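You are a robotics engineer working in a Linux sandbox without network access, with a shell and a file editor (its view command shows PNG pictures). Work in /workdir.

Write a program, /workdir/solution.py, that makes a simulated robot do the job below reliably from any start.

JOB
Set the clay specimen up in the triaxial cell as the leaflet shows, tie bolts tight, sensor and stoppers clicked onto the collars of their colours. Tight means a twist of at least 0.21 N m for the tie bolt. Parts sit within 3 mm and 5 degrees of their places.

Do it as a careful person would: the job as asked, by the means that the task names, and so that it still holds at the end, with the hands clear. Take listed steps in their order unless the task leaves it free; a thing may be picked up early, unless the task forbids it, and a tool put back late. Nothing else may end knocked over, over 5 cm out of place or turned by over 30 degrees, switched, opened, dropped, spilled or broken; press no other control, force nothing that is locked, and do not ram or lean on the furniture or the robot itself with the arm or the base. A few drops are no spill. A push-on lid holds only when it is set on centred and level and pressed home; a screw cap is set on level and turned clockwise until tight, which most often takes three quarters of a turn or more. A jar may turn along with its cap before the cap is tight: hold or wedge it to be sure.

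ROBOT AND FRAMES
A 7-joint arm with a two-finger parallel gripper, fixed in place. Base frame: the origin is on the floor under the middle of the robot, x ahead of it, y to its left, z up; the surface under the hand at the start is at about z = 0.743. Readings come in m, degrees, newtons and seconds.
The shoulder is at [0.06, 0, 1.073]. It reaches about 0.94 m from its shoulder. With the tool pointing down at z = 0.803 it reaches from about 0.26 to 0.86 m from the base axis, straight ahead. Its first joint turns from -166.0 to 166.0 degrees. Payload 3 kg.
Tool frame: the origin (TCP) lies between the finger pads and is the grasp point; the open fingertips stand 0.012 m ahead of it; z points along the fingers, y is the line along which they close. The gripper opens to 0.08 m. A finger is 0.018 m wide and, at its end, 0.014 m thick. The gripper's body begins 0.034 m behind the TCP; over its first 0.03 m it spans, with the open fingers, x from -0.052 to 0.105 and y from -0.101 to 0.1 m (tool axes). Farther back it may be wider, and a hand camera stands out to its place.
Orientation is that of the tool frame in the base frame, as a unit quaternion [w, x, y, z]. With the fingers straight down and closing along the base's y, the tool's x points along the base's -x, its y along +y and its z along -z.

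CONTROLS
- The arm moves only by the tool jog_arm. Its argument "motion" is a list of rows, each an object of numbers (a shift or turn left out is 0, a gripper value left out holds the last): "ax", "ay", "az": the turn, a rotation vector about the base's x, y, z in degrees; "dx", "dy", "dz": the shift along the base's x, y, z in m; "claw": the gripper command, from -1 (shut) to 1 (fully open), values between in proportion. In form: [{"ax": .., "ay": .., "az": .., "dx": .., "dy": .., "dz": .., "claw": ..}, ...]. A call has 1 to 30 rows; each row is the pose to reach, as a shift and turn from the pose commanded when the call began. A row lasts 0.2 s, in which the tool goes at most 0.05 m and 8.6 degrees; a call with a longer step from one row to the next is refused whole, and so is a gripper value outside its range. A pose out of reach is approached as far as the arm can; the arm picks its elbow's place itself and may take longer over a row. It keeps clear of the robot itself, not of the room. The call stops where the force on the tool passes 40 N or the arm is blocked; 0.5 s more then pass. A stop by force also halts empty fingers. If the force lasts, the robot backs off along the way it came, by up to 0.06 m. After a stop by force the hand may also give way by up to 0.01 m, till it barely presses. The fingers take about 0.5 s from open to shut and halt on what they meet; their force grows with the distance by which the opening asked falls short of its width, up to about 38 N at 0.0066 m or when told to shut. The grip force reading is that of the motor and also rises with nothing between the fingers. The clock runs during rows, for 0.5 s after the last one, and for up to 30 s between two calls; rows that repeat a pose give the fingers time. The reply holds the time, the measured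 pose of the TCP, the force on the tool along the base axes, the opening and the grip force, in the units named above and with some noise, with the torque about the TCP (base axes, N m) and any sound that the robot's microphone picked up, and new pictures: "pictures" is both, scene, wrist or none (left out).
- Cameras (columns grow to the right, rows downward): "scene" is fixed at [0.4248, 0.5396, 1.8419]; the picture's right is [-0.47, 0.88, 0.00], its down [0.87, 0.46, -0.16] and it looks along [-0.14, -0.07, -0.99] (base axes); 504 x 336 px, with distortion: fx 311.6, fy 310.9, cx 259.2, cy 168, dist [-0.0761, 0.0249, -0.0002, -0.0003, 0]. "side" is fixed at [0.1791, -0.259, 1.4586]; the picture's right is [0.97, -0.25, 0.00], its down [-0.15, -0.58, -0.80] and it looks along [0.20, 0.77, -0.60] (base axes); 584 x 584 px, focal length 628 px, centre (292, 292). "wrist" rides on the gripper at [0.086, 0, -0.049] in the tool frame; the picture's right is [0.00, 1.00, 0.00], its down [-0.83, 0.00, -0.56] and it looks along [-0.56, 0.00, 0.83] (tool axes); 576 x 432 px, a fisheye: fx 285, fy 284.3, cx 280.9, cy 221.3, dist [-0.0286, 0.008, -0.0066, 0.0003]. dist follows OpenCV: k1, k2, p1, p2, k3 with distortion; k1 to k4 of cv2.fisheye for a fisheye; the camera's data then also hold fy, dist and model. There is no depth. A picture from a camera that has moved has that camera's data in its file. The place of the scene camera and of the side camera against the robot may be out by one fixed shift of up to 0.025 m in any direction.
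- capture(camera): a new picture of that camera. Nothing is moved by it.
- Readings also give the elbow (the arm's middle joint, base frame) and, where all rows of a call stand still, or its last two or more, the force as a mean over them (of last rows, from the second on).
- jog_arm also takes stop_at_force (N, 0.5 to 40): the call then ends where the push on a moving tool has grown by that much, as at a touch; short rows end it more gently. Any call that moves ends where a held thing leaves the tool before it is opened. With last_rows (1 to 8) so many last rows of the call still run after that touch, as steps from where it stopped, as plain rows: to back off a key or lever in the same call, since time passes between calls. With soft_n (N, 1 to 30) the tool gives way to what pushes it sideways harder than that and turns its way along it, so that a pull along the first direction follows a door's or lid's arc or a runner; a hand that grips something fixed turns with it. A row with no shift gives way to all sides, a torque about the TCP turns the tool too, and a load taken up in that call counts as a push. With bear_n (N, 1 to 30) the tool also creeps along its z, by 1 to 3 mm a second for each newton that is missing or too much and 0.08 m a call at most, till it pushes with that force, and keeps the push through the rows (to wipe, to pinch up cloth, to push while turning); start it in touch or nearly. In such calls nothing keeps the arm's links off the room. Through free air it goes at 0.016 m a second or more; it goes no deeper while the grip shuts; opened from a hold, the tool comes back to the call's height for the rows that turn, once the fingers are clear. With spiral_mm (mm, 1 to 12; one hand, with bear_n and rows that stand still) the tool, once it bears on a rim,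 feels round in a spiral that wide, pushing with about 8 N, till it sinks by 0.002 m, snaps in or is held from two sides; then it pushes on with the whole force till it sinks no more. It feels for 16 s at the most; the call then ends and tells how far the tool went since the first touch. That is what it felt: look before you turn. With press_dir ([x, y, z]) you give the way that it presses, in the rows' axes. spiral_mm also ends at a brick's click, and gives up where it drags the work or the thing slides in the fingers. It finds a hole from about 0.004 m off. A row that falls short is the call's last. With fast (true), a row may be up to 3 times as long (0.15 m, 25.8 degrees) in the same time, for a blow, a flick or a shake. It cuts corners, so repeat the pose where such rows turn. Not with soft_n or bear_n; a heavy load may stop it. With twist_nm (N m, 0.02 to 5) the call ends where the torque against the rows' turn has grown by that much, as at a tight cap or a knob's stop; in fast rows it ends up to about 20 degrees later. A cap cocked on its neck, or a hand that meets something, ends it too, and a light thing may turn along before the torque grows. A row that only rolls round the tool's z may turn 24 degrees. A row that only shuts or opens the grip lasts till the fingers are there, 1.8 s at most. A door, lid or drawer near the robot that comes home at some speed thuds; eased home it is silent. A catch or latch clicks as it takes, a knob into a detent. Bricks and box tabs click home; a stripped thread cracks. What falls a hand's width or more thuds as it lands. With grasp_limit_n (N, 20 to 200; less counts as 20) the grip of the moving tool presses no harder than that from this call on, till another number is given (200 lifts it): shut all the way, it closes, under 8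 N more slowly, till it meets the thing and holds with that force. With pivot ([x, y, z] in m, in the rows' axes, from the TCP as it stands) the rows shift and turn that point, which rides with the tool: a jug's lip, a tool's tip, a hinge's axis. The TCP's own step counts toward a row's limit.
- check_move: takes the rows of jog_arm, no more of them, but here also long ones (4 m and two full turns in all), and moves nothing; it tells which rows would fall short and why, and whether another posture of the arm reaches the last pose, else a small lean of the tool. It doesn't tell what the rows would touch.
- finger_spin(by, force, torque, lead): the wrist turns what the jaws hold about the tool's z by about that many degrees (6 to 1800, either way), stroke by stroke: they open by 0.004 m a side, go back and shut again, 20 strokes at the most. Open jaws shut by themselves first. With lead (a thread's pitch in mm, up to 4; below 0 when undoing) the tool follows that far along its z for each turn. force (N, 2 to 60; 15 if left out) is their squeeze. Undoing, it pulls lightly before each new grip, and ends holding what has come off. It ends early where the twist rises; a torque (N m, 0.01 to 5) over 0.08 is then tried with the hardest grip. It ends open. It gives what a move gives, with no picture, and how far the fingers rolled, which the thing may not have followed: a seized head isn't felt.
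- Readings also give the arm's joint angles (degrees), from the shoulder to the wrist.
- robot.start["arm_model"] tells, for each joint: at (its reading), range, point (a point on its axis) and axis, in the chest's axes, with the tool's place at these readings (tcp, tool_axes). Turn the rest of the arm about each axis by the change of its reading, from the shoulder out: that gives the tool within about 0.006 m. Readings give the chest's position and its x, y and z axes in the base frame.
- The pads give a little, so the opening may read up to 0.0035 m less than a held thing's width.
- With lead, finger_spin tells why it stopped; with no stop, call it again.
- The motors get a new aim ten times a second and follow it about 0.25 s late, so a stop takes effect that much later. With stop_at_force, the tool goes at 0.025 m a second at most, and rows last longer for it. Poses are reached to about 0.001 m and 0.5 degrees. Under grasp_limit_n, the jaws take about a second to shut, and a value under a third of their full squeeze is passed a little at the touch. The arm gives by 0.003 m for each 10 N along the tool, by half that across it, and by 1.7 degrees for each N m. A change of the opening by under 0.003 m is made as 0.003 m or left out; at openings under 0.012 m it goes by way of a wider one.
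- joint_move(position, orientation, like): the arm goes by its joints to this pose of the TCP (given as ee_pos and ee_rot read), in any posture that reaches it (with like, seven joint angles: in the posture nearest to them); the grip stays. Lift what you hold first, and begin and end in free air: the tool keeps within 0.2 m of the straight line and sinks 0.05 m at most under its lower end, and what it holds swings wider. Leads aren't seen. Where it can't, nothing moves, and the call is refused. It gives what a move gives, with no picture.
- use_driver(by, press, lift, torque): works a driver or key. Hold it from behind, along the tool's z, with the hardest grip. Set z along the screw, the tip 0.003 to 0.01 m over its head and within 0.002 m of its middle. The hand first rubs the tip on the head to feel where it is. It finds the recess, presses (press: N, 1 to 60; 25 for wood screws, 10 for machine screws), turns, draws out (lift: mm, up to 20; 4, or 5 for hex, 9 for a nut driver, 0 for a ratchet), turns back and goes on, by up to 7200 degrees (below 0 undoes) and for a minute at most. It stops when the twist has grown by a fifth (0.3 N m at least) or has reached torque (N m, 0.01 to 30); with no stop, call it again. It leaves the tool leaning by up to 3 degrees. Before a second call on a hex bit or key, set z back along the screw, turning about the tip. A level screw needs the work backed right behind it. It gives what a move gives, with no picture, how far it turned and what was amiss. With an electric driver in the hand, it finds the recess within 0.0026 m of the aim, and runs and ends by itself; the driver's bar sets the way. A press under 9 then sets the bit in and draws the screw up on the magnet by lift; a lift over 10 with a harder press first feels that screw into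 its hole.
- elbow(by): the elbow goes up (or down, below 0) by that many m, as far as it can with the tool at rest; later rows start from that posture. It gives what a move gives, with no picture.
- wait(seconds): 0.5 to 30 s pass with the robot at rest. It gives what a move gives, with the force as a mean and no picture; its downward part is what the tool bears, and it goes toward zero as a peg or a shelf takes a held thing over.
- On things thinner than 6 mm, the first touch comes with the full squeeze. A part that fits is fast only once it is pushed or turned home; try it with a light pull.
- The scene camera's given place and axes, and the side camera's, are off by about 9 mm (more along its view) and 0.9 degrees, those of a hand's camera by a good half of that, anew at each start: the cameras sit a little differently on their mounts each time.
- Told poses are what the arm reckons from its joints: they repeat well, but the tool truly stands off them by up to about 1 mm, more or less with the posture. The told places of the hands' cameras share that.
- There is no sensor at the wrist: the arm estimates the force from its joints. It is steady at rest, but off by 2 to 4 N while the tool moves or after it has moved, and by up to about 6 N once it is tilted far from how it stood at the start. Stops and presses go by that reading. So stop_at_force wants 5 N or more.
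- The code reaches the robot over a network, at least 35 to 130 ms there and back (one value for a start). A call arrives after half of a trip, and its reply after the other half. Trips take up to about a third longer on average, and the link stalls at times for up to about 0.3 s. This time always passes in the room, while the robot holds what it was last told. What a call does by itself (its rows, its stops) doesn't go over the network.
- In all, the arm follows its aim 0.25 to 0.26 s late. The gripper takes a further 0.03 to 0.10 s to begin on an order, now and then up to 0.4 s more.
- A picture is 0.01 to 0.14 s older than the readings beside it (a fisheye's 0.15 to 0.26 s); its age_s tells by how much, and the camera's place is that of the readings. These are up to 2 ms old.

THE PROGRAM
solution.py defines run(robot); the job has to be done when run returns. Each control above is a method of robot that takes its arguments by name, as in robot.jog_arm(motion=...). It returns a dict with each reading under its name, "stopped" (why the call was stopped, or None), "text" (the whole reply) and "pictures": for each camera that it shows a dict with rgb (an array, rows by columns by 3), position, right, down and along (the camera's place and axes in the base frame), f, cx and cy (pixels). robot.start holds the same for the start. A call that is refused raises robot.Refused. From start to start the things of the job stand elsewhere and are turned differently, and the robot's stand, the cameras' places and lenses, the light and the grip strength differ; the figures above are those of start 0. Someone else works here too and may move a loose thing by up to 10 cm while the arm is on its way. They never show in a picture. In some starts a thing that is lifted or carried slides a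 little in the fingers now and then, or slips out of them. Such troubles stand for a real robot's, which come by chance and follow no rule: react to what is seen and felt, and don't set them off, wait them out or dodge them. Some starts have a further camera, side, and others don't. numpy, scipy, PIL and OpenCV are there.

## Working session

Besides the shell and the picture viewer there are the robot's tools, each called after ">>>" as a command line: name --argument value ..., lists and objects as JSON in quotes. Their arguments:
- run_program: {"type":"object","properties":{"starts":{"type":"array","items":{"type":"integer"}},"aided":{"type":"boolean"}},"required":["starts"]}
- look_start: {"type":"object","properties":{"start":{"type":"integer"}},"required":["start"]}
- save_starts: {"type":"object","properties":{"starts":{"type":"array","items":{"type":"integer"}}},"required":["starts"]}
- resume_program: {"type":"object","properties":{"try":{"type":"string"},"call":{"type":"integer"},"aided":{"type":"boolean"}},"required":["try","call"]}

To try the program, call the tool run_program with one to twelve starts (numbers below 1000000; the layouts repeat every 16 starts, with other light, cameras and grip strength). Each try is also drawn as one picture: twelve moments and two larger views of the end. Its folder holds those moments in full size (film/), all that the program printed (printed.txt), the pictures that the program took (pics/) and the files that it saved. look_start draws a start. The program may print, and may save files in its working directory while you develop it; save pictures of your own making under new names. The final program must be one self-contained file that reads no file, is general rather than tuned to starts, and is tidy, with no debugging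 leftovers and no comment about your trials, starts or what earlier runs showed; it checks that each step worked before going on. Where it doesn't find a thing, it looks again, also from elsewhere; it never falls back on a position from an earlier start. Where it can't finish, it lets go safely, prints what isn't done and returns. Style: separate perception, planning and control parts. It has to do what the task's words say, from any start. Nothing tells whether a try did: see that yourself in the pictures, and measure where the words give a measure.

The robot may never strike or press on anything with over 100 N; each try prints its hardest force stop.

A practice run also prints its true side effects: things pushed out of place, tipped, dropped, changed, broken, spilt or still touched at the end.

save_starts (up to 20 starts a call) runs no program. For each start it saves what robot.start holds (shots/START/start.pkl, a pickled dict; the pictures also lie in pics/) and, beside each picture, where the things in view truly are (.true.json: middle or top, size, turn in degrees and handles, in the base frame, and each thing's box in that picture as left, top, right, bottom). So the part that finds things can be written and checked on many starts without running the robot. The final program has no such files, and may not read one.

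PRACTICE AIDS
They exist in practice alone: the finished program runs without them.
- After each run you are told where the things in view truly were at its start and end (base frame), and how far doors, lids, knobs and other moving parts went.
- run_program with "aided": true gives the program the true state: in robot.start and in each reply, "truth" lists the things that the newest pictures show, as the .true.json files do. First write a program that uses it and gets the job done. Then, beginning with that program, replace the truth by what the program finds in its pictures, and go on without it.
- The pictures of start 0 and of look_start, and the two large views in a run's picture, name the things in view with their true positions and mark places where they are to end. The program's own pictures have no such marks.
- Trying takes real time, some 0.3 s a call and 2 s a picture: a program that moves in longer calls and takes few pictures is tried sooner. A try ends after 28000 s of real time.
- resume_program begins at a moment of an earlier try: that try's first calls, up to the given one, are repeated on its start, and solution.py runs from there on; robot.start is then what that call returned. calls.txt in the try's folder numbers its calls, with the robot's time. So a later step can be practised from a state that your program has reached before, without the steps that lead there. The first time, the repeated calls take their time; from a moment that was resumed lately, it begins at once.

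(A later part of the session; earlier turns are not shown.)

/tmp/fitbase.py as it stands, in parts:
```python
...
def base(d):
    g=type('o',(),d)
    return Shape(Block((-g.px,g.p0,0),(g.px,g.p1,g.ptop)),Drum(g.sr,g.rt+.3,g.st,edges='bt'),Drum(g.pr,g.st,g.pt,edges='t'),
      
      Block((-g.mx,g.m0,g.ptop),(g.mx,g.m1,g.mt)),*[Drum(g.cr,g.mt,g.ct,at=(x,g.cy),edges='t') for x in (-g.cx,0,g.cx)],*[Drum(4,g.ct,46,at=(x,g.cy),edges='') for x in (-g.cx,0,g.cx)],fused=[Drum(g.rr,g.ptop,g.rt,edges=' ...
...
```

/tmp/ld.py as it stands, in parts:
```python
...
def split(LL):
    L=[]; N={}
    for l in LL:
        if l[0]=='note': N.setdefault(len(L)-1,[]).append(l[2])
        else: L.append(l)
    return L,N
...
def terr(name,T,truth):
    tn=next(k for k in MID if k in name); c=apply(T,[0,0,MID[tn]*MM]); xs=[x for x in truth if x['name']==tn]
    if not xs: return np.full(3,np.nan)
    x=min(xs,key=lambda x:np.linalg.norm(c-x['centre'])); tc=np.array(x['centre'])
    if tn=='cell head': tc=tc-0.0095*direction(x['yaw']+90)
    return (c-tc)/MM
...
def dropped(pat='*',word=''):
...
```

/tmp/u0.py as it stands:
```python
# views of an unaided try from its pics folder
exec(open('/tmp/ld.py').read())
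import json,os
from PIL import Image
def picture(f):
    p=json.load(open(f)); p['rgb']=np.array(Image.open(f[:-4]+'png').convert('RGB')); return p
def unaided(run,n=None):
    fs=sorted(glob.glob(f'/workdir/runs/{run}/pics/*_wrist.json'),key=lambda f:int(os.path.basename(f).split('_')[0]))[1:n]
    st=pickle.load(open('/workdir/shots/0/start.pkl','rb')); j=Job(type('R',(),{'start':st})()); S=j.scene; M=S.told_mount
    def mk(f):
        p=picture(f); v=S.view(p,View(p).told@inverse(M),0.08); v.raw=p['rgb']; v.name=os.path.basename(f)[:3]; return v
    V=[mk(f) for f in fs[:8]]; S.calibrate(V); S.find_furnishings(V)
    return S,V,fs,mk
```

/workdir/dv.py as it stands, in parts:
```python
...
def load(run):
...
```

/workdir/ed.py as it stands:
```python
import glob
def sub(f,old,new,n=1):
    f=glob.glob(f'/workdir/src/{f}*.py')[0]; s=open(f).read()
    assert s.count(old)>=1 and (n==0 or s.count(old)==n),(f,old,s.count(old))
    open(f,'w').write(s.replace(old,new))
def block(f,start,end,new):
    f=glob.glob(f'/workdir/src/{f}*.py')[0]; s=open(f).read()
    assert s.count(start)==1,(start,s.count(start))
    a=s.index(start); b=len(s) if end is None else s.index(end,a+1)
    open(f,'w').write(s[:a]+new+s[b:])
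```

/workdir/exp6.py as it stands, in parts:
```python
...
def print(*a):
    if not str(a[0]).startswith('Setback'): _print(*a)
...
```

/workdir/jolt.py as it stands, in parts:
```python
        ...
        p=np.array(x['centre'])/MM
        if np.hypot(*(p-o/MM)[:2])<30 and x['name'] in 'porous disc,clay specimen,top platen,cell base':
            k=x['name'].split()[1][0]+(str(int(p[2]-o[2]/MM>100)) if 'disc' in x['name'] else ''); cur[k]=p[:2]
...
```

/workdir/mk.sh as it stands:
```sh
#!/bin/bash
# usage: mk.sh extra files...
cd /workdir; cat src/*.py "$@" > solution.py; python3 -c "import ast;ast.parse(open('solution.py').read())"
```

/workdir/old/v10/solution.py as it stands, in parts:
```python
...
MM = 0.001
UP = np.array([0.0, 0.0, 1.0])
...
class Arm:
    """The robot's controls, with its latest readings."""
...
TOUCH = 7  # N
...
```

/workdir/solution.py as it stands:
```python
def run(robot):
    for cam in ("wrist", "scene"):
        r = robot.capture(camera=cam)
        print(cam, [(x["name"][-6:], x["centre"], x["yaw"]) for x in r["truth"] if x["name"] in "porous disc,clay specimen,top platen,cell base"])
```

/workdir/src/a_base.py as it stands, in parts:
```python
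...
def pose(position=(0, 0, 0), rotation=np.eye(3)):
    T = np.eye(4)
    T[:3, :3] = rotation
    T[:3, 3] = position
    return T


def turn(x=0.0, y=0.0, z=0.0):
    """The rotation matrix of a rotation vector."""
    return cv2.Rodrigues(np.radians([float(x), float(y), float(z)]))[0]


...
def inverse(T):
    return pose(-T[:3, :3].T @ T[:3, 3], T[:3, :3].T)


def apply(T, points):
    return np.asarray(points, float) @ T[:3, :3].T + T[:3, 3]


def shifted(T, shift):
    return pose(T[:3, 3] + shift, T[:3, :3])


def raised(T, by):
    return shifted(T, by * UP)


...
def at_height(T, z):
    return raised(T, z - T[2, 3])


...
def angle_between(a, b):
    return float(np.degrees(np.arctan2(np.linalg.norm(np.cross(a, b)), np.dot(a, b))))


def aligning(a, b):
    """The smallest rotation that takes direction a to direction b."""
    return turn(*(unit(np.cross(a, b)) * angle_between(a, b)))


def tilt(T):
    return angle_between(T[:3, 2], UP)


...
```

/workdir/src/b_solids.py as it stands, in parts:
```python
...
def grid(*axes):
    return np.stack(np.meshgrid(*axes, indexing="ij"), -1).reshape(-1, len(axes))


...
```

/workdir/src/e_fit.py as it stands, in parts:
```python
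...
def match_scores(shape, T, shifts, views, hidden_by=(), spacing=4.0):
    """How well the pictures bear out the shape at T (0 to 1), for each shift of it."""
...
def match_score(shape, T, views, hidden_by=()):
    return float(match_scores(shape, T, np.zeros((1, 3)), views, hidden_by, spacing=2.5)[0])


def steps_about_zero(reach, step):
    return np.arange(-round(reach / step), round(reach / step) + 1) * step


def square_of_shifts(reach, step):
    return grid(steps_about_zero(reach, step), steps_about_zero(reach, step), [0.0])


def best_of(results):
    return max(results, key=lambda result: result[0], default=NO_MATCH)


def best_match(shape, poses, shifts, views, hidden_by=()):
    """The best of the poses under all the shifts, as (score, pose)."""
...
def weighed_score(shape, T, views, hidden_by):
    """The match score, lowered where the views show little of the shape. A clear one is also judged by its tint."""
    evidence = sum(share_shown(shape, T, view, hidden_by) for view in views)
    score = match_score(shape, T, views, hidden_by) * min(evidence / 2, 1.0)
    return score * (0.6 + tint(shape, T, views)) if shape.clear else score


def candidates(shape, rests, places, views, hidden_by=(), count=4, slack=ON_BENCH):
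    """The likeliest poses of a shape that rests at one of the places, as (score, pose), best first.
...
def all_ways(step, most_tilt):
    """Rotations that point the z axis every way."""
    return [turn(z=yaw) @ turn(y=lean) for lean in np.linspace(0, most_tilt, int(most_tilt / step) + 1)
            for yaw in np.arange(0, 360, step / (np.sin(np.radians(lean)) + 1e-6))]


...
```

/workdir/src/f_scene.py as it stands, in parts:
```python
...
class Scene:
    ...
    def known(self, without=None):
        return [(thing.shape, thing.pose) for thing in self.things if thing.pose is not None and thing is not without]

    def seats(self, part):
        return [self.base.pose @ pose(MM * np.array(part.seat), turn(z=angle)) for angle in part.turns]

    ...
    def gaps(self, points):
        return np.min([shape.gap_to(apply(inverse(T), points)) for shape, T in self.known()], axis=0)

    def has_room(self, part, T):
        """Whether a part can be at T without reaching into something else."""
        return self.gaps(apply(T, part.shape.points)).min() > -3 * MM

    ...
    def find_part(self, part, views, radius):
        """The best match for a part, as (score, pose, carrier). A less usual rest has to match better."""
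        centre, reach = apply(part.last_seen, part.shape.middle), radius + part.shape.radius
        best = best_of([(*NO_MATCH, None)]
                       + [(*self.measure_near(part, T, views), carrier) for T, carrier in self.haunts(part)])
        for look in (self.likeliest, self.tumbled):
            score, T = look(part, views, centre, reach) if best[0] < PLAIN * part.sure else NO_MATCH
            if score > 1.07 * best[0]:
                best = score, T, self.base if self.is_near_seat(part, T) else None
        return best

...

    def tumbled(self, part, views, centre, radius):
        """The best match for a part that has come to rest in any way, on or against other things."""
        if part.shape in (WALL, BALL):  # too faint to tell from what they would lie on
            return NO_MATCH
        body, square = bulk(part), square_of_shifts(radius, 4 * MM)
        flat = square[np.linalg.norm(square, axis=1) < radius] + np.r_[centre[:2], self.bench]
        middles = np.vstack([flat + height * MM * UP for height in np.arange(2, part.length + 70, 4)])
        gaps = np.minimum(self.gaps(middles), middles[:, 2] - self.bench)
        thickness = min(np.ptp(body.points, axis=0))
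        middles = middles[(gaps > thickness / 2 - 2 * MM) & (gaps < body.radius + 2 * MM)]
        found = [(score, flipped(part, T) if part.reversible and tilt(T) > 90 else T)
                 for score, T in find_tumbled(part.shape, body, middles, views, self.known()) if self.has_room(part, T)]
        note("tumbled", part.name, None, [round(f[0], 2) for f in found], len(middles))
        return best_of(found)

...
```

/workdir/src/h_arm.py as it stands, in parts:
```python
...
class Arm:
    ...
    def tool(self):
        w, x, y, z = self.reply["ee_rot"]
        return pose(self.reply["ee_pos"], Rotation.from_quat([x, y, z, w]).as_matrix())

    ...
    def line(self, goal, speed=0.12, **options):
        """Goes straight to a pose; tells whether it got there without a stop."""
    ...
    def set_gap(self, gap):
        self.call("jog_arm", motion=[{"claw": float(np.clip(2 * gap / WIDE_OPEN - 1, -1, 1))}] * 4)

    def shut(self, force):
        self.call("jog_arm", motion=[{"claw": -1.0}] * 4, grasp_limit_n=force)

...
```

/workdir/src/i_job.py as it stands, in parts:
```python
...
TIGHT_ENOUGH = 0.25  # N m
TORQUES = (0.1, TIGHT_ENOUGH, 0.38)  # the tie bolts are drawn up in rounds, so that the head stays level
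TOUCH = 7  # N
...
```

```bash
cd /workdir; cat > /tmp/j5.py <<'E'
import sys,pickle,glob,numpy as np
np.set_printoptions(suppress=True)
for a in sys.argv[1:]:
    d,lo,hi=a.split(':'); lo,hi=int(lo),int(hi); n=-1; print('==',d)
    with open('/workdir/runs/'+d+'/log.pkl','rb') as f:
        while n<=hi:
            k,kw,r=pickle.load(f)
            if k=='note':
                if n>=lo and r[0] in('down','seat','setback'): print('     ',r[0],str(r[3])[:90].replace('array',''))
                continue
            n+=1
            if lo<=n<=hi and isinstance(r,dict):
                m=kw.get('motion'); m=m and (len(m),{x:round(y*(1000 if x[0]=='d' else 1),1) for x,y in m[-1].items() if abs(y)>(.3 if x[0]=='a' else 3e-4)})
                print(n,k[:3],str(m).replace("'",''),kw.get('stop_at_force',''),'pic'*('pictures' in kw),np.round(np.array(r['ee_pos'])*1000,1),r['ft_force'],'STOP'*bool(r['stopped']),r.get('heard') or '')
E
python3 /tmp/j5.py 022_start13:316:330 024_start36:252:262 022_start11:367:378
```

```text
== 022_start13
316 jog (17, {dz: 132.0})   [ 685.2  322.5 1083.9] [-0.3, 0.0, -1.8]  
317 jog (1, {dx: -5.9, dy: -4.2})   [ 679.3  318.2 1083.8] [-0.3, 1.1, -2.4]  
318 jog (30, {dz: -117.2}) 7  [679.2 318.6 966.3] [0.3, 1.3, -0.6]  
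319 jog (2, {dz: -7.8}) 7  [679.5 319.  958.5] [-0.3, -0.2, -0.1]  
320 jog (10, {dy: -0.7, dz: -15.7}) 7  [679.4 318.1 951.7] [0.1, -0.9, 1.0] STOP 
      down (([ 0.1, -0.2,  7.9]), True, [0.1, -0.9, 1.0])
321 jog (17, {dz: 132.0})   [ 679.4  318.1 1083.6] [-0.4, 0.7, -1.7]  
322 jog (1, {dx: 3.0, dy: 3.5})   [ 681.9  321.3 1083.1] [-2.4, -0.2, -0.7]  
323 jog (30, {dx: 0.4, dy: 0.3, dz: -116.5, az: -0.4}) 7  [682.5 321.7 966.6] [-1.6, 0.6, 0.1]  
324 jog (2, {dz: -7.8}) 7  [682.5 321.9 958.7] [-1.3, -0.5, -1.0]  
325 jog (10, {dz: -15.9}) 7  [682.5 321.8 951.7] [-1.0, 0.0, -0.2] STOP 
      down (([0.1, 0.2, 7.9]), True, [-1.0, 0.0, -0.2])
326 jog (17, {dz: 132.0})   [ 681.9  321.1 1084.1] [0.0, -0.2, -2.6]  
327 jog (1, {dx: 0.4, dy: -2.9, ay: 0.4})   [ 682.6  319.2 1083.2] [-0.6, -0.3, -2.2]  
328 jog (30, {dy: -0.9, dz: -116.6, az: -0.4}) 7  [682.4 318.1 967.4] [-0.1, -0.2, 0.1]  
329 jog (2, {dz: -7.8}) 7  [682.2 318.2 959.7] [-0.6, -0.2, -0.5]  
330 jog (11, {dz: -16.9}) 7  [681.9 319.7 949.1] [-1.0, 2.9, 0.6] STOP 
      down (([-0.4,  1.5,  5.3]), True, [-1.0, 2.9, 0.6])
== 024_start36
252 jog (2, {})  pic [ 453.5  698.9 1113.6] [-1.0, 0.2, -0.2]  
253 jog (2, {dx: 0.9, dz: -17.0, ax: 0.4, ay: 0.8, az: -0.5})   [ 453.7  698.9 1096.9] [-2.1, -0.7, 0.6]  
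254 jog (2, {})  pic [ 454.   698.8 1096.7] [-2.0, -0.6, 0.4]  
255 jog (1, {dx: 0.5, dy: -0.3, dz: -6.1, az: -1.1})   [ 455.1  698.4 1090.4] [-1.0, -1.0, 0.6]  
256 jog (2, {})  pic [ 455.   698.6 1090. ] [-0.8, -0.8, 0.4]  
257 jog (1, {dx: -0.6, dy: 0.4, az: -1.5})   [ 454.   698.6 1089.7] [-2.2, -0.2, -1.5]  
258 jog (12, {dx: 0.4, dy: 0.4, dz: -19.1, az: 0.5}) 7  [ 454.7  699.4 1070.5] [-1.5, -0.5, 1.6]  
      down (([ 0.3,  0.4, -1.1]), False, [-1.5, -0.5, 1.6])
259 jog (1, {dy: -0.4})   [ 454.4  699.1 1070.6] [-2.6, -1.4, -1.2]  
260 jog (30, {dz: -116.0, ax: 0.4, ay: 0.4}) 7  [454.3 699.2 954.7] [-3.3, 0.3, 1.0]  
261 jog (11, {dz: -16.1}) 7  [454.2 698.8 938.2] [-2.3, -0.8, 1.0]  
      down (([-0.2, -0.2, -1.4]), False, [-2.3, -0.8, 1.0])
262 jog (4, {})   [454.5 698.7 939.4] [-1.4, -1.3, 0.8]  
== 022_start11
367 jog (13, {dy: -0.4, dz: -19.8}) 7  [ 450.9  453.1 1061.6] [1.5, -0.1, -1.2]  
      down (([ 0.1, -0.1, -0.4]), False, [1.5, -0.1, -1.2])
368 jog (1, {dx: 1.6, dy: -0.8, ax: 1.4, ay: 2.2})   [ 452.6  451.8 1060.9] [3.1, 0.5, 0.6]  
369 jog (30, {dy: 0.5, dz: -120.0, ay: 0.5}) 7  [452.2 452.6 941.1] [2.3, 0.8, 0.1]  
370 jog (11, {dx: 0.3, dz: -16.2, ax: -0.4, ay: -0.6}) 7  [453.3 452.9 936.8] [2.4, -0.9, 0.1] STOP 
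      down (([ 0.8,  0.6, 10.9]), True, [2.4, -0.9, 0.1])
371 jog (1, {dz: 5.0})   [452.9 452.8 942.3] [2.3, 0.5, 0.0]  
372 jog (1, {dx: -2.1, dy: 0.4, ax: -1.3, ay: -2.6})   [450.3 453.3 942. ] [1.7, 0.1, 1.2]  
373 jog (7, {dx: 0.5, dz: -10.1}) 7  [450.8 453.7 937. ] [2.0, -0.7, 1.7] STOP 
      down (([-0. ,  0.5,  4.1]), True, [2.0, -0.7, 1.7])
374 jog (17, {dz: 132.0})   [ 450.8  453.  1068.8] [3.6, -1.6, -0.7]  
375 jog (1, {dx: -0.8, dy: -1.3})   [ 450.1  452.1 1068.6] [2.4, -1.4, -1.2]  
376 jog (30, {dy: -0.4, dz: -116.8}) 7  [450.2 451.5 951.7] [2.6, -1.2, 1.3]  
377 jog (1, {dz: -3.9}) 7  [450.3 451.5 948.3] [2.4, -0.3, -0.1]  
378 jog (11, {dz: -16.4, ax: 0.3, az: -0.4}) 7  [451.4 450.9 932.6] [4.4, 2.1, -1.7] STOP 
      down (([ 1.4, -0.8, -0.3]), True, [4.4, 2.1, -1.7])
```

```bash
cd /workdir && cat > /tmp/w7.py <<'E'
exec(open('/tmp/u0.py').read())
S,V,fs,mk=unaided('036_start99'); F={int(os.path.basename(f).split('_')[0]):f for f in fs}
c=np.array([.292,.658,.824]); print(apply(inverse(S.base.pose),c)/MM, apply(inverse(S.base.pose),S.leaflet.pose[:3,3])/MM)
o=[]
for n in F:
    p=json.load(open(F[n])); d=c-p['position']
    if 170<n<300: o.append('%d:%.2f/%d'%(n,np.linalg.norm(d),angle_between(d,p['along'])))
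print(*o)
E
python3 /tmp/w7.py
```

```text
[-113.223  -10.957   78.369] [-82.074 108.118  -0.   ]
172:0.18/40 174:0.17/43 176:0.16/43 184:0.20/37 186:0.27/20 188:0.25/26 191:0.17/33 194:0.17/61 197:0.17/61 199:0.16/56 206:0.19/38 208:0.18/40 210:0.17/40 218:0.22/37 220:0.28/19 222:0.26/18 225:0.14/25 227:0.09/20 231:0.09/20 233:0.11/22 238:0.16/4 240:0.18/12 242:0.21/17 245:0.22/18 249:0.36/20 251:0.42/19 253:0.31/12 256:0.42/41 258:0.35/15 260:0.47/43 263:0.62/56 265:0.31/43 268:0.16/5 270:0.18/12 272:0.21/17 274:0.22/18 278:0.36/20 280:0.42/19 282:0.31/12 285:0.38/43 287:0.34/14 289:0.49/41 291:0.65/53 294:0.31/43 297:0.17/10 299:0.18/12
```

```bash
cd /workdir && python3 - <<'E'
from PIL import Image
r='runs/036_start99/'
ims=[Image.open(r+'pics/%s_wrist.png'%n).convert('RGB').rotate(180) for n in (238,240,242,253)]
W=Image.new('RGB',(1152,864))
for i,m in enumerate(ims): W.paste(m,((i%2)*576,(i//2)*432))
W.save('tmp/a.png')
E
```

```text
(no output)
```

View /workdir/tmp/a.png

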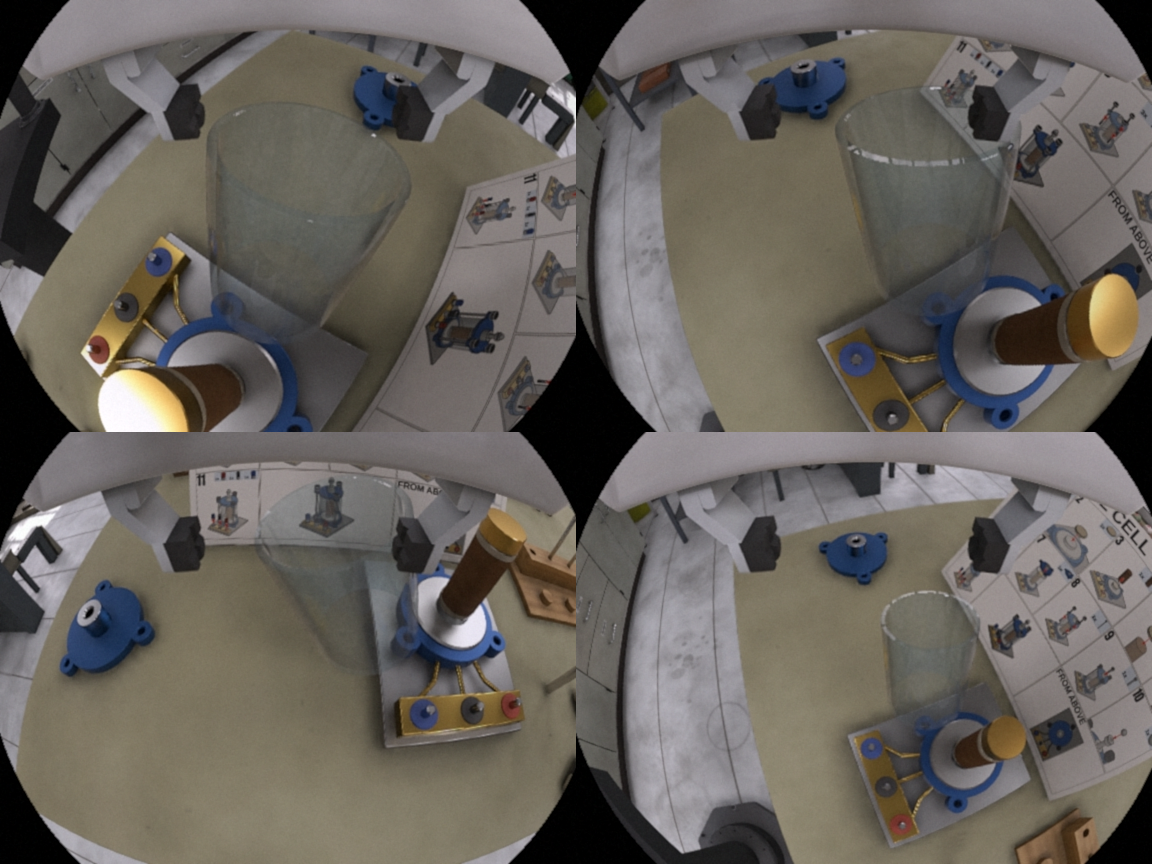

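```bash
cd /workdir && python3 - <<'E'
from ed import *
sub('f_','''        for look in (self.likeliest, self.tumbled):
''','''        for look in (self.likeliest, self.propped if part.shape is WALL else self.tumbled):
''')
sub('f_','''        if part.shape in (WALL, BALL):  # too faint to tell from what they would lie on
''','''        if part.shape is BALL:  # too faint to tell from what it would lie on
''')
sub('f_','''    def tumbled(self,''','''    def propped(self, part, views, centre, radius):
        """The best match for a part that stands or lies on the bench with one side on something low."""
        places = np.r_[centre[:2], self.bench] + square_of_shifts(min(radius, 0.16), 4 * MM)
        places = places[self.gaps(places + 6 * MM * UP) < 0.8 * part.shape.radius]
        ways = [pose(rotation=R) @ pose(-part.shape.middle * UP) for R in all_ways(5, 85)]
        ways = [raised(T, -apply(T, part.shape.points)[:, 2].min()) for T in ways if not 27 < tilt(T) < 73]
        found = candidates(part.shape, ways, places, views, self.known(), 6, ANY_WAY)
        return best_of((score, T) for score, T in found if self.has_room(part, T))

    def tumbled(self,''')
E
cat > /tmp/w8.py <<'E'
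exec(open('/tmp/u0.py').read())
S,V,fs,mk=unaided('036_start99'); F={int(os.path.basename(f).split('_')[0]):f for f in fs}
for p in S.parts[:4]: p.pose,p.carrier,p.seated=S.seats(p)[0],S.base,True
wall=S.parts[4]; S.parts[5].pose=pose((.114,.84,S.bench)); wall.last_seen=pose((.285,.67,S.bench+.05))
vs=[mk(F[n]) for n in (238,240,242,245)]
for look in (S.likeliest,S.propped):
    t=time.time(); sc,T=look(wall,vs,apply(wall.last_seen,WALL.middle),.282); print(round(sc,2),apply(T,WALL.middle),round(tilt(T),1),round(time.time()-t))
for name,S,part,views,tr in dropped('*','wall'):
    if name[:5] not in ('27_54','25_48','27_53','27_51','23_0_','25_43'): continue
    t=time.time(); sc,T,c=S.find_part(part,views,0.2)
    print(name,'true tilt',tr and round(tr['tilt']),'%.2f tilt %3d err %s'%(sc,tilt(T),round(np.linalg.norm(terr(part.name,T,[tr])))),(apply(inverse(S.base.pose),np.array(tr['centre']))/MM).round(),round(time.time()-t),flush=True)
E
timeout 570 python3 /tmp/w8.py
```

```text
0.13 [0.45  0.466 0.796] 90.0 31Traceback (most recent call last):
  File "/tmp/w8.py", line 7, in <module>
    t=time.time(); sc,T=look(wall,vs,apply(wall.last_seen,WALL.middle),.282); print(round(sc,2),apply(T,WALL.middle),round(tilt(T),1),round(time.time()-t))
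                                                                                                ~~~~~^^^^^^^^^^^^^^^
  File "/workdir/solution.py", line 52, in apply
TypeError: 'NoneType' object is not subscriptable
```

```bash
cd /workdir && grep -n "class Shape" -A50 src/b_solids.py | head -70; cat > /tmp/w9.py <<'E'
src=open('/tmp/w8.py').read(); exec(src[:src.index('for look')])
_c=candidates
def candidates(*a,**k):
    t=time.time(); f=_c(*a,**k); print(len(a[1]),len(a[2]),round(time.time()-t))
    for sc,T in f: print(round(sc,2),apply(T,WALL.middle),round(tilt(T),1),round(S.gaps(apply(T,WALL.points)).min()/MM,1),round((apply(T,WALL.points)[:,2].min()-S.bench)/MM,1))
    return f
S.propped(wall,vs,apply(wall.last_seen,WALL.middle),.282)
E
timeout 570 python3 /tmp/w9.py
```

```text
167:class Shape:
168-    """A rigid thing made of drums and blocks."""
169-
170-    def __init__(self, *solids, fused=(), clear=False):
171-        self.solids = solids + tuple(fused)
172-        self.fused = fused  # solids cast in one piece, with no edges between their tops
173-        self.clear = clear  # what lies behind it shows through
174-
175-    def outline(self, eye, spacing):
176-        """The edge points that the eye sees, and their tangents."""
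177-        runs = [run for solid in self.solids for run in solid.outline(eye, spacing)]
178-        points, tangents = (np.vstack(column) for column in zip(*runs))
179-        seen = self.clear | ~self.hides(points, eye, -0.1 * MM)
180-        for solid in self.fused:
181-            seen &= (solid.gap_to(points - 0.2 * MM * UP) > -0.1 * MM) | (solid.gap_to(points) > 0.1 * MM)
182-        return points[seen], tangents[seen]
183-
184-    def hides(self, points, eye, grow):
185-        return np.any([solid.hides(points, eye, grow) for solid in self.solids], axis=0)
186-
187-    def gap_to(self, points):
188-        return np.min([solid.gap_to(points) for solid in self.solids], axis=0)
189-
190-    def skin(self, spacing):
191-        return np.vstack([solid.skin(spacing) for solid in self.solids])
192-
193-    @functools.cached_property
194-    def points(self):
195-        return self.skin(10 * MM)
196-
197-    @functools.cached_property
198-    def middle(self):
199-        return (self.points.min(0) + self.points.max(0)) / 2
200-
201-    @functools.cached_property
202-    def radius(self):
203-        return np.linalg.norm(self.points - self.middle, axis=1).max()
204-
205-
309 5042 136
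0.19 [0.327 0.831 0.811] 75.3 -48.8 0.7
0.16 [0.444 0.724 0.796] 86.7 -49.7 -3.0
0.11 [0.435 0.526 0.805] 86.0 -12.6 5.1
0.08 [0.399 0.803 0.83 ] 24.8 -58.7 4.3
0.06 [0.416 0.814 0.809] 75.7 -69.1 -1.4
0.04 [0.43  0.637 0.807] 82.2 -25.6 3.1
```

```bash
cd /workdir && python3 - <<'E'
from ed import *
sub('f_','''        places = places[self.gaps(places + 6 * MM * UP) < 0.8 * part.shape.radius]
''','''        places = places[(self.gaps(places + 6 * MM * UP) < 0.065) & (self.gaps(places + 0.08 * UP) > 0.045)]
''')
E
cat >> /tmp/w9.py <<'E'
c=np.array([.292,.658,.824]); side=steps_about_zero(.002,.001)
sc,T=best_match(WALL,[pose(c,R)@pose(-WALL.middle*UP) for R in all_ways(2,28)],grid(side,side,side),vs,S.known())
T=fit(WALL,T,vs,ANY_WAY,hidden_by=S.known(),axes=pose(c)); print('true',sc,match_score(WALL,T,vs,S.known()),weighed_score(WALL,T,vs,S.known()),apply(T,WALL.middle),tilt(T),S.gaps(apply(T,WALL.points)).min()/MM,(apply(T,WALL.points)[:,2].min()-S.bench)/MM)
print(match_scores(WALL,T,square_of_shifts(.004,.001),vs,S.known()).reshape(9,9).round(2))
E
timeout 570 python3 /tmp/w9.py
```

```text
309 2940 141
0.39 [0.292 0.658 0.823] 20.3 0.8 -0.5
0.32 [0.136 0.813 0.824] 20.3 -1.2 0.6
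0.19 [0.32  0.572 0.798] 84.9 -15.2 -3.1
0.15 [0.346 0.519 0.822] 13.9 -7.7 1.4
0.11 [0.435 0.526 0.805] 86.0 -12.6 5.1
0.06 [0.43  0.639 0.802] 83.5 -24.0 -0.7
true 0.324669401796148 0.3262690862371557 0.3986914 [0.292 0.658 0.823] 20.29387316166767 0.5442107461182227 -0.4891027324411823
[[0.16 0.17 0.18 0.2  0.21 0.19 0.17 0.16 0.15]
 [0.17 0.18 0.19 0.22 0.23 0.21 0.19 0.18 0.18]
 [0.18 0.19 0.21 0.25 0.27 0.26 0.22 0.2  0.19]
 [0.18 0.19 0.22 0.28 0.31 0.3  0.25 0.21 0.19]
 [0.17 0.2  0.24 0.29 0.32 0.31 0.26 0.21 0.19]
 [0.17 0.21 0.24 0.28 0.3  0.28 0.24 0.21 0.2 ]
 [0.17 0.2  0.23 0.24 0.25 0.24 0.22 0.21 0.2 ]
 [0.17 0.19 0.21 0.22 0.22 0.22 0.21 0.21 0.2 ]
 [0.15 0.17 0.19 0.2  0.21 0.21 0.21 0.21 0.2 ]]
```

```bash
cd /workdir; cat > exp8.py <<'E'

def note(*a): pass
def run(robot):
    import time
    arm = Arm(robot); rng = np.random.default_rng(1); t0 = time.time()
    def state():
        r = robot.capture(camera="scene"); X = r["truth"]
        s = [(*(np.array(x["centre"][:2]) * 1000), x["yaw"]) for x in X if x["name"] in "porous disc,clay specimen,top platen,cell base"]
        b = min((x for x in X if x["name"] == "tie bolt"), key=lambda x: np.linalg.norm(x["centre"][:2] - home[:2, 3]))
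        return np.round(s).astype(int), b["centre"]
    home = arm.tool; last, b0 = state(); f = open("out.txt", "w")
    def change(tag):
        nonlocal last
        s, b = state(); o = ""
        if s.shape != last.shape: return " shape?"
        if (s != last).any(): o = " %s[%s]" % (tag, " ".join("%d:%d,%d,%d" % (i, *d) for i, d in enumerate(s - last) if d.any()))
        last = s
        return o + (" z%d" % round((b[2] - b0[2]) * 1000) if abs(b[2] - b0[2]) > .0015 else "")
    for k in range(70):
        arm.shut(200); arm.line(raised(arm.tool, 0.012), 0.04); o = change("lift")
        off = rng.normal(0, 0.6, 2); tip = rng.normal(0, 0.9, 2)
        R = aligning(UP, np.r_[off - tip, 168.0])
        goal = pose(home[:3, 3] + np.r_[off, 0] * MM, R @ home[:3, :3])
        arm.line(raised(goal, 0.012)); arm.line(raised(goal, -MM), 0.008, stop_at_force=TOUCH)
        h = (arm.tool[2, 3] - goal[2, 3]) / MM; st = bool(arm.stopped); F = arm.reply["ft_force"]
        o += change("down")
        if h > 2.6:
            arm.line(raised(home, 0.012), 0.04); arm.line(raised(home, -MM), 0.008, stop_at_force=TOUCH); o += " again %.1f" % ((arm.tool[2, 3] - goal[2, 3]) / MM) + change("down2")
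        arm.set_gap(0.04); o += change("open")
        arm.line(home)
        print(k, "off %.1f tip %.1f h %.1f %s" % (np.hypot(*off), np.hypot(*tip), h, "S" * st), o, file=f, flush=True)
    print("real", time.time() - t0)
E
./mk.sh exp8.py
```

```text
(no output)
```

>>> resume_program --try "036_start104" --call 382 --aided true

```text
start 104: the program ran to its end; ended at 1394 s after 670 calls; force stops 0; side effects: none; picture: runs/040_start104/film.png
truly, at the start (base frame, m): porous disc middle [0.58, 0.483, 0.762], turned 43.0 degrees; clay specimen middle [0.156, 0.564, 0.775], turned -145.0 degrees; porous disc middle [0.631, 0.428, 0.762], turned 43.0 degrees; top platen middle [0.109, 0.62, 0.745], turned 157.0 degrees; cell wall middle [0.233, 0.684, 0.802], turned -78.0 degrees; cell head middle [0.106, 0.83, 0.758], turned 17.0 degrees; loading piston middle [0.26, 0.467, 0.781], turned 43.0 degrees; steel ball middle [0.678, 0.376, 0.769], turned 43.0 degrees; tie bolt middle [0.645, 0.509, 0.835], turned 43.0 degrees; tie bolt middle [0.686, 0.464, 0.835], turned 43.0 degrees; tie bolt middle [0.726, 0.42, 0.835], turned 42.0 degrees; blue stopper middle [0.478, 0.238, 0.748], turned -6.0 degrees; pressure sensor middle [0.392, 0.294, 0.748], turned -169.0 degrees; red stopper middle [0.377, 0.418, 0.748], turned 95.0 degrees
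truly, at the end (base frame, m): porous disc middle [0.377, 0.586, 0.785], turned -98.0 degrees; clay specimen middle [0.377, 0.585, 0.826], turned -121.0 degrees; cell wall middle [0.376, 0.588, 0.833], turned -127.0 degrees; cell head middle [0.383, 0.594, 0.915], turned -51.0 degrees; loading piston middle [0.26, 0.467, 0.781], turned 43.0 degrees; steel ball middle [0.678, 0.376, 0.769], turned 42.0 degrees; tie bolt middle [0.424, 0.628, 0.851], turned -36.0 degrees; tie bolt middle [0.318, 0.61, 0.851], turned 53.0 degrees; tie bolt middle [0.386, 0.527, 0.851], turned 94.0 degrees; blue stopper middle [0.478, 0.238, 0.748], turned -6.0 degrees; pressure sensor middle [0.392, 0.294, 0.748], turned -169.0 degrees; red stopper middle [0.377, 0.418, 0.748], turned 95.0 degrees; cell base middle [0.36, 0.575, 0.76], turned -51.0 degrees; leaflet middle [0.447, 0.814, 0.869], turned -50.0 degrees; parts holder middle [0.658, 0.44, 0.759], turned -48.0 degrees
real 786.2192943096161
```

```bash
cd /workdir; cat runs/040_*/out.txt | sed 's/off //; s/tip //; s/  */ /g' | paste -sd'|'
```

```text
0 0.5 1.2 h 0.7 lift[2:1,0,-1] z12|1 0.6 0.7 h -1.1 S lift[2:-1,0,0] z12 down[0:0,0,-1 2:1,0,0 3:1,1,0]|2 0.3 0.5 h 0.1 S z13|3 0.5 0.7 h 0.3 z12|4 0.2 0.7 h -0.3 S z12|5 0.2 1.5 h 0.5 S z12|6 2.0 0.4 h 3.3 S z12 down[1:1,0,0] z8 again -0.5 z4 z4|7 0.2 2.2 h 0.1 z16 z4 z4|8 1.2 0.8 h 0.3 z16 z4 z4|9 1.0 0.2 h 0.2 S lift[2:0,-1,0] z16 z4 z4|10 0.8 0.9 h 0.4 z16 z4 z4|11 0.1 0.5 h 0.4 z17 z4 z4|12 0.6 0.8 h -0.3 z16 z4 open[2:0,1,0] z4|13 0.5 1.2 h 0.0 z17 z4 z4|14 0.5 1.2 h -0.5 z16 down[2:0,-1,0] z4|15 0.2 1.3 h 0.4 z12|16 0.3 0.7 h 0.5 S z12|17 1.0 1.1 h 1.6 S z12 z4|18 0.7 0.8 h 0.9 S z12|19 0.9 0.4 h -0.2 S z12 down[0:1,0,0 2:1,0,0]|20 0.5 1.8 h 0.3 z12|21 0.7 0.6 h 0.2 S z12|22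 0.4 0.8 h 0.3 S z13|23 0.2 2.2 h 0.7 S z11|24 0.1 1.3 h 0.7 S z12|25 0.6 0.6 h 0.1 S z12|26 0.8 1.6 h 0.2 z12|27 1.1 0.6 h 0.5 z12|28 0.5 0.0 h -0.6 z13|29 0.5 1.1 h -0.3 S z12|30 1.3 2.3 h -2.1 z12 down[0:0,0,1 1:0,0,1 2:0,-4,1] z7 z4|31 1.6 1.2 h 0.4 z16 z4 z4|32 0.6 0.6 h -0.1 z17 z4 z4|33 0.3 0.8 h 0.2 z16 z4 z4|34 0.6 1.0 h 0.1 z17 z4 z4|35 1.1 0.1 h 0.2 z16 z4 z4|36 0.4 0.4 h 0.3 z16 z4 z4|37 0.7 0.9 h -0.1 z16 z4 z4|38 0.8 1.5 h -0.1 z16 z4 z4|39 0.7 1.9 h 0.4 z16 z4 z4|40 0.6 0.6 h 0.0 z16 z4 z4|41 0.6 1.8 h -0.4 z16 z4|42 0.4 0.1 h -0.2 S z12|43 0.1 1.7 h 0.1 S z12|44 0.8 1.3 h 0.1 S z12|45 0.3 2.7 h 0.3 z12|46 0.9 0.7 h 0.7 S z12 down[0:1,-1,0 1:0,-1,0 2:1,0,0]|47 0.9 1.2 h -0.6 S z13 down[0:0,1,0 1:0,1,0]|48 1.7 1.5 h 0.4 S z12 down[0:0,-1,0 1:1,-1,0]|49 0.7 1.1 h -0.2 S z13|50 1.6 1.0 h -0.2 S z12 down[3:1,0,0]|51 0.4 2.0 h 23.2 S lift[0:0,1,0] down[1:0,1,0] again 14.4|52 0.6 0.7 h 14.3 S down[3:0,1,0] again 14.2|53 0.4 1.1 h 23.5 S again 14.3|54 0.3 0.3 h 23.1 S down[2:1,0,0] again 14.3|55 0.5 0.3 h 23.9 S down[0:0,1,0 1:0,1,0 2:0,1,0 3:1,0,0] again 14.4|56 0.5 1.2 h 24.1 S lift[1:0,-1,0 2:-1,0,0] down[0:1,0,0 1:1,1,0 2:1,0,0] again 14.2|57 0.8 0.5 h 21.9 S down[3:0,1,0] again 14.0|58 1.2 0.4 h 24.4 S lift[1:-1,0,0 2:-1,0,0] down[1:1,0,0 2:1,0,0] again 14.3|59 1.0 1.2 h 14.3 S down[0:0,1,0 2:0,1,1] again 14.3|60 0.1 1.5 h 25.0 S down[1:0,1,0 2:0,0,-1 3:1,0,0] again 14.2|61 1.1 1.5 h 0.2 S z12|62 0.3 0.3 h 14.5 S lift[1:0,-1,0 3:-1,0,0] down[1:0,1,0 3:1,0,0] again 14.4|63 0.5 0.7 h 14.5 S lift[0:0,0,1 2:0,0,1] down[1:0,0,1 2:1,0,0 3:0,1,0] again 14.4|64 0.5 0.5 h 0.0 S z10 down[0:0,1,0 2:0,1,0 3:0,0,1]|65 0.6 1.8 h 0.5 S z13 down[1:0,1,0 2:-1,0,0]|66 0.8 0.1 h 0.1 z12|67 0.8 0.6 h 0.1 S z12|68 2.4 0.9 h 0.1 z12 down[1:0,-1,0 2:-1,3,0 3:0,0,-1] z4 z4|69 0.5 1.7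 h -0.8 z16 z3 open[3:0,1,0]
```

```bash
cd /workdir && cat > exp8.py <<'E'

def note(*a): pass
def run(robot):
    import time, pickle
    arm = Arm(robot); rng = np.random.default_rng(SEED); t0 = time.time(); home = arm.tool; out = []
    def state():
        X = robot.capture(camera="wrist")["truth"]
        s = {(x["name"], int(x["centre"][2] > .83)): np.r_[np.array(x["centre"]) * 1000, x["yaw"]] for x in X if x["name"] in "porous disc,clay specimen,top platen,cell base,cell wall,cell head"}
        b = min((x for x in X if x["name"] == "tie bolt"), key=lambda x: np.linalg.norm(x["centre"][:2] - home[:2, 3]))
        return s, np.array(b["centre"])
    first, b0 = state(); last, b = dict(first), b0; frame = [k for k in first if "cell" in k[0]]
    for k in range(260):
        way = k % 4
        drift = np.mean([last[f] - first[f] for f in frame], axis=0)[:3] * (MM, MM, 0); H = shifted(home, drift)
        up = b[2] - b0[2]
        arm.line(raised(H, up)); arm.shut(20 if way == 1 else 200); arm.line(raised(H, 0.012), 0.04)
        off = np.clip(rng.normal(0, 0.8, 2), -1.5, 1.5); tip = rng.normal(0, 1.2, 2)
        goal = pose(H[:3, 3] + np.r_[off, 0] * MM, aligning(UP, np.r_[off - tip, 168.0]) @ H[:3, :3])
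        arm.line(raised(goal, 0.012))
        arm.line(raised(goal, 6 * MM if way == 3 else -MM), 0.003 if way == 2 else 0.008, stop_at_force=TOUCH)
        h = (arm.tool[2, 3] - goal[2, 3]) / MM; st = bool(arm.stopped)
        arm.set_gap(0.04)
        s, b = state()
        out.append((way, off, tip, h, st, (b[2] - b0[2]) / MM, {n: s[n] - last[n] for n in s if n in last})); last.update(s)
        pickle.dump(out, open("out.pkl", "wb"))
        if any(abs(last[n][2] - first[n][2]) > 5 for n in first): print("fell", k); break
    print("real", time.time() - t0)
E
echo "SEED=2" > /tmp/seed.py; ./mk.sh /tmp/seed.py exp8.py; cat > /tmp/x1.py <<'E'
import pickle,glob,sys,numpy as np
O=[o for p in sys.argv[1:] for o in pickle.load(open(glob.glob('/workdir/runs/%s_*/out.pkl'%p)[0],'rb'))]
for w in sorted({o[0] for o in O}):
    X=[o for o in O if o[0]==w]
    m=[max(np.hypot(*d[:2]) for n,d in o[6].items() if 'cell' not in n[0]) for o in X]
    print(w,len(X),'not in',sum(o[5]>2 for o in X),'moved',np.histogram(m,[0,.5,1.9,2.9,4.9,99])[0],' '.join('(%.1f/%.1f h%.1f%s z%d:%.0f)'%(np.hypot(*o[1]),np.hypot(*o[2]),o[3],'S'*o[4],round(o[5]),x) for o,x in zip(X,m) if x>1.9))
E
```

```text
(no output)
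```

>>> resume_program --try "036_start104" --call 382 --aided true

```text
start 104: the program ran to its end; ended at 3072 s after 1821 calls; force stops 0; side effects: tx base was pushed out of place; picture: runs/041_start104/film.png
truly, at the start (base frame, m): porous disc middle [0.58, 0.483, 0.762], turned 43.0 degrees; clay specimen middle [0.156, 0.564, 0.775], turned -145.0 degrees; porous disc middle [0.631, 0.428, 0.762], turned 43.0 degrees; top platen middle [0.109, 0.62, 0.745], turned 157.0 degrees; cell wall middle [0.233, 0.684, 0.802], turned -78.0 degrees; cell head middle [0.106, 0.83, 0.758], turned 17.0 degrees; loading piston middle [0.26, 0.467, 0.781], turned 43.0 degrees; steel ball middle [0.678, 0.376, 0.769], turned 43.0 degrees; tie bolt middle [0.645, 0.509, 0.835], turned 43.0 degrees; tie bolt middle [0.686, 0.464, 0.835], turned 43.0 degrees; tie bolt middle [0.726, 0.42, 0.835], turned 42.0 degrees; blue stopper middle [0.478, 0.238, 0.748], turned -6.0 degrees; pressure sensor middle [0.392, 0.294, 0.748], turned -169.0 degrees; red stopper middle [0.377, 0.418, 0.748], turned 95.0 degrees
truly, at the end (base frame, m): porous disc middle [0.418, 0.629, 0.785], turned -96.0 degrees; clay specimen middle [0.419, 0.629, 0.826], turned -120.0 degrees; cell wall middle [0.423, 0.629, 0.833], turned -126.0 degrees; cell head middle [0.431, 0.635, 0.915], turned -51.0 degrees; loading piston middle [0.26, 0.467, 0.781], turned 43.0 degrees; steel ball middle [0.678, 0.376, 0.769], turned 42.0 degrees; tie bolt middle [0.472, 0.668, 0.851], turned -64.0 degrees; tie bolt middle [0.366, 0.652, 0.851], turned 52.0 degrees; tie bolt middle [0.433, 0.568, 0.851], turned 92.0 degrees; blue stopper middle [0.478, 0.238, 0.748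], turned -6.0 degrees; pressure sensor middle [0.392, 0.294, 0.748], turned -169.0 degrees; red stopper middle [0.377, 0.418, 0.748], turned 95.0 degrees; leaflet middle [0.475, 0.841, 0.869], turned -45.0 degrees; cell base middle [0.407, 0.616, 0.76], turned -51.0 degrees; parts holder middle [0.658, 0.44, 0.759], turned -48.0 degrees; long sandstone piece middle [0.491, 1.07, 0.763], turned -141.0 degrees
real 2323.905167579651
```

```bash
cd /workdir; python3 /tmp/x1.py 041
```

```text
0 65 not in 0 moved [26 39  0  0  0] 
1 65 not in 0 moved [33 32  0  0  0] 
2 65 not in 0 moved [25 39  1  0  0] (0.5/1.2 h23.4S z0:2)
3 65 not in 1 moved [28 37  0  0  0] 
```

```bash
cd /workdir; python3 - <<'E'
import pickle,glob
O=pickle.load(open(glob.glob('/workdir/runs/041_*/out.pkl')[0],'rb'))
print(' '.join('%.0f%s'%(o[3],'S'*o[4]) for o in O))
print(O[5][6].keys(),O[200][6].keys())
E
```

```text
1S 2S 23S 14S 14S 14S 15S 14S 14S 15S -0S 6 -1 -0S 0 14S 0S 15S 22S 14S 23S 14S 0S 15S 0S 1S -0 6 4S 1S 22S 14S 14S 14S 14S 14S 15S 14S 14S 22S 14S 14S 15S 14S 23S 22S 24S 24S 24S 23S 14S 24S 23S 14S 14S 24S 14S 15S 14S 24S 24S 15S 14S 24S 14S 14S 14S 14S 25S 14S 14S 14S 15S 14S 25S 14S 14S 14S 14S 23S 14S 14S 14S 14S 14S 14S 15S 24S 14S 14S 14S 14S 22S 14S 14S 14S 24S 14S 14S 15S 25S 15S 25S 23S 14S 14S 15S 23S 15S 15S 24S 14S 15S 14S 14S 23S 23S 15S 26S 24S 14S 14S 15S 14S 15S 14S 24S 14S 14S 14S 25S 25S 15S 15S 25S 26S 14S 15S 25S 14S 14S 14S 15S 14S 22S 15S 26S 24S 15S 15S 14S 14S 24S 14S 14S 25S 25S 14S 14S 22S 22S 14S 14S 15S 24S 15S 25S 26S 24S 15S 15S 15S 14S 15S 14S 23S 24S 14S 14S 14S 14S 15S 14S 15S 23S 14S 24S 22S 15S 15S 24S 15S 24S 14S 23S 14S 15S 15S 15S 23S 14S 15S 14S 25S 14S 14S 25S 15S 14S 14S 15S 24S 23S 15S 14S 14S 15S 15S 15S 25S 14S 23S 24S 14S 24S 15S 24S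 24S 24S 14S 14S 25S 25S 23S 25S 15S 15S 15S 25S 25S 14S 15S 14S 26S 14S 15S 15S 24S 14S 14S 15S 15S 25S 23S 15S 15S 15S 15S 25S 15S
dict_keys([('porous disc', 0), ('clay specimen', 0), ('cell wall', 1), ('cell head', 1), ('cell base', 0)]) dict_keys([('porous disc', 0), ('clay specimen', 0), ('cell wall', 1), ('cell head', 1), ('cell base', 0)])
```

```bash
cd /workdir && python3 - <<'E'
s=open('exp8.py').read()
s=s.replace('X = robot.capture(camera="wrist")["truth"]','X = robot.capture(camera="scene")["truth"]')
s=s.replace('arm.shut(20 if way == 1 else 200); arm.line(raised(H, 0.012), 0.04)','arm.shut(20 if way == 1 else 200); U = pose(arm.tool[:3, 3], turn(z=15) @ H[:3, :3]); arm.line(U); arm.line(at_height(U, H[2, 3] + 0.012), 0.04)')
s=s.replace('''        if any(abs''','''        if len(out) > 5 and sum(o[3] > 12 for o in out[-6:]) > 3: print("stuck", k); break
        if any(abs''').replace('range(260)','range(240)').replace('print("real"','print(list(last), "real"')
open('exp8.py','w').write(s)
E
./mk.sh /tmp/seed.py exp8.py
```

```text
(no output)
```

>>> resume_program --try "036_start104" --call 382 --aided true

```text
start 104: the program ran to its end; ended at 3233 s after 1921 calls; force stops 1, the hardest at 44 N; side effects: none; picture: runs/042_start104/film.png
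truly, at the start (base frame, m): porous disc middle [0.58, 0.483, 0.762], turned 43.0 degrees; clay specimen middle [0.156, 0.564, 0.775], turned -145.0 degrees; porous disc middle [0.631, 0.428, 0.762], turned 43.0 degrees; top platen middle [0.109, 0.62, 0.745], turned 157.0 degrees; cell wall middle [0.233, 0.684, 0.802], turned -78.0 degrees; cell head middle [0.106, 0.83, 0.758], turned 17.0 degrees; loading piston middle [0.26, 0.467, 0.781], turned 43.0 degrees; steel ball middle [0.678, 0.376, 0.769], turned 43.0 degrees; tie bolt middle [0.645, 0.509, 0.835], turned 43.0 degrees; tie bolt middle [0.686, 0.464, 0.835], turned 43.0 degrees; tie bolt middle [0.726, 0.42, 0.835], turned 42.0 degrees; blue stopper middle [0.478, 0.238, 0.748], turned -6.0 degrees; pressure sensor middle [0.392, 0.294, 0.748], turned -169.0 degrees; red stopper middle [0.377, 0.418, 0.748], turned 95.0 degrees
truly, at the end (base frame, m): porous disc middle [0.383, 0.577, 0.785], turned -98.0 degrees; clay specimen middle [0.387, 0.57, 0.826], turned -122.0 degrees; cell wall middle [0.379, 0.585, 0.833], turned -119.0 degrees; cell head middle [0.387, 0.592, 0.915], turned -50.0 degrees; loading piston middle [0.26, 0.467, 0.781], turned 43.0 degrees; steel ball middle [0.678, 0.376, 0.769], turned 42.0 degrees; tie bolt middle [0.424, 0.624, 0.856], turned 72.0 degrees; tie bolt middle [0.321, 0.607, 0.851], turned 54.0 degrees; tie bolt middle [0.389, 0.524, 0.851], turned 96.0 degrees; blue stopper middle [0.478, 0.238, 0.748], turned -6.0 degrees; pressure sensor middle [0.392, 0.294, 0.748], turned -169.0 degrees; red stopper middle [0.377, 0.418, 0.748], turned 95.0 degrees; cell base middle [0.362, 0.571, 0.76], turned -51.0 degrees; leaflet middle [0.447, 0.814, 0.869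], turned -50.0 degrees; parts holder middle [0.658, 0.44, 0.759], turned -48.0 degrees
[('porous disc', 0), ('clay specimen', 0), ('top platen', 1), ('cell wall', 1), ('cell head', 1), ('cell base', 0)] real 3125.2659368515015
```

```bash
cd /workdir; python3 /tmp/x1.py 042; python3 - <<'E'
import pickle,glob
O=pickle.load(open(glob.glob('/workdir/runs/042_*/out.pkl')[0],'rb'))
print(' '.join('%.0f%s'%(o[3],'S'*o[4]) for o in O))
E
```

```text
0 60 not in 50 moved [48 12  0  0  0] 
1 60 not in 48 moved [48 12  0  0  0] 
2 60 not in 46 moved [43 14  1  1  1] (1.0/1.3 h0.8S z0:6) (1.4/1.3 h1.2S z0:3) (1.1/0.5 h-0.1S z0:4)
3 60 not in 51 moved [51  8  1  0  0] (1.8/0.5 h5.6 z4:2)
1S -0S 1S 6 1S 1S 0S 7 3S 4S 6S 6 4S 6S 5S 6 5S 7S 6S 6 5S 5S 5S 5 5S 5S 4S 7 6S 5S 6S 6 5S 5S 6S 7 5S 4S 5S 7S 5S 5S 11S 6 4S 4S 9S 7 3S 4S 4S 6 9S 4S 4S 7 4S 4S 4S 7 5S 4S 4S 7 4S 4S 4S 6 3 -1 4S 6 4S 4S 4S 6 5S 4S 5S 12S 4S 4S 4S 13S 4S 4S 4S 6 4S 3S 4S 6 1 -1 1S 7 5S 4S 1S 7 3S -0S 0S 7 5S 4S -0S 6 0S 0S 1S 5 4S 4S 4S 5 4S 4S 4S 7 12S 5S 4S 6 4S 4S 4S 6 4S 4S 4S 8 4S 4S 4S 6 4S 5S 4S 6 4S 4S 4S 7 4S 4S 12S 6 1 -1 -0 6 5S 4S 4S 7 2S 4S 4S 6 4S 4S 4S 6 4S 4 0 6 0 0S -0S 7 0S 1S 1S 6 -0S 0S 1 6 4S -0S -1S 6 0S 1S 0S 5 1S 1 0S 6 5S 3S 5S 7 5S 5S 5S 8 3S 5S 4S 6 6S 4S 5S 9S 4S 8S 4S 7S 5S 5S 8S 6 10S 4S 5S 9 2S 5S 5S 9S 5S 5S 10S 11S 11S 4S 6S 6 5S 5S 5S 10S 4S 8S 5S 6
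```

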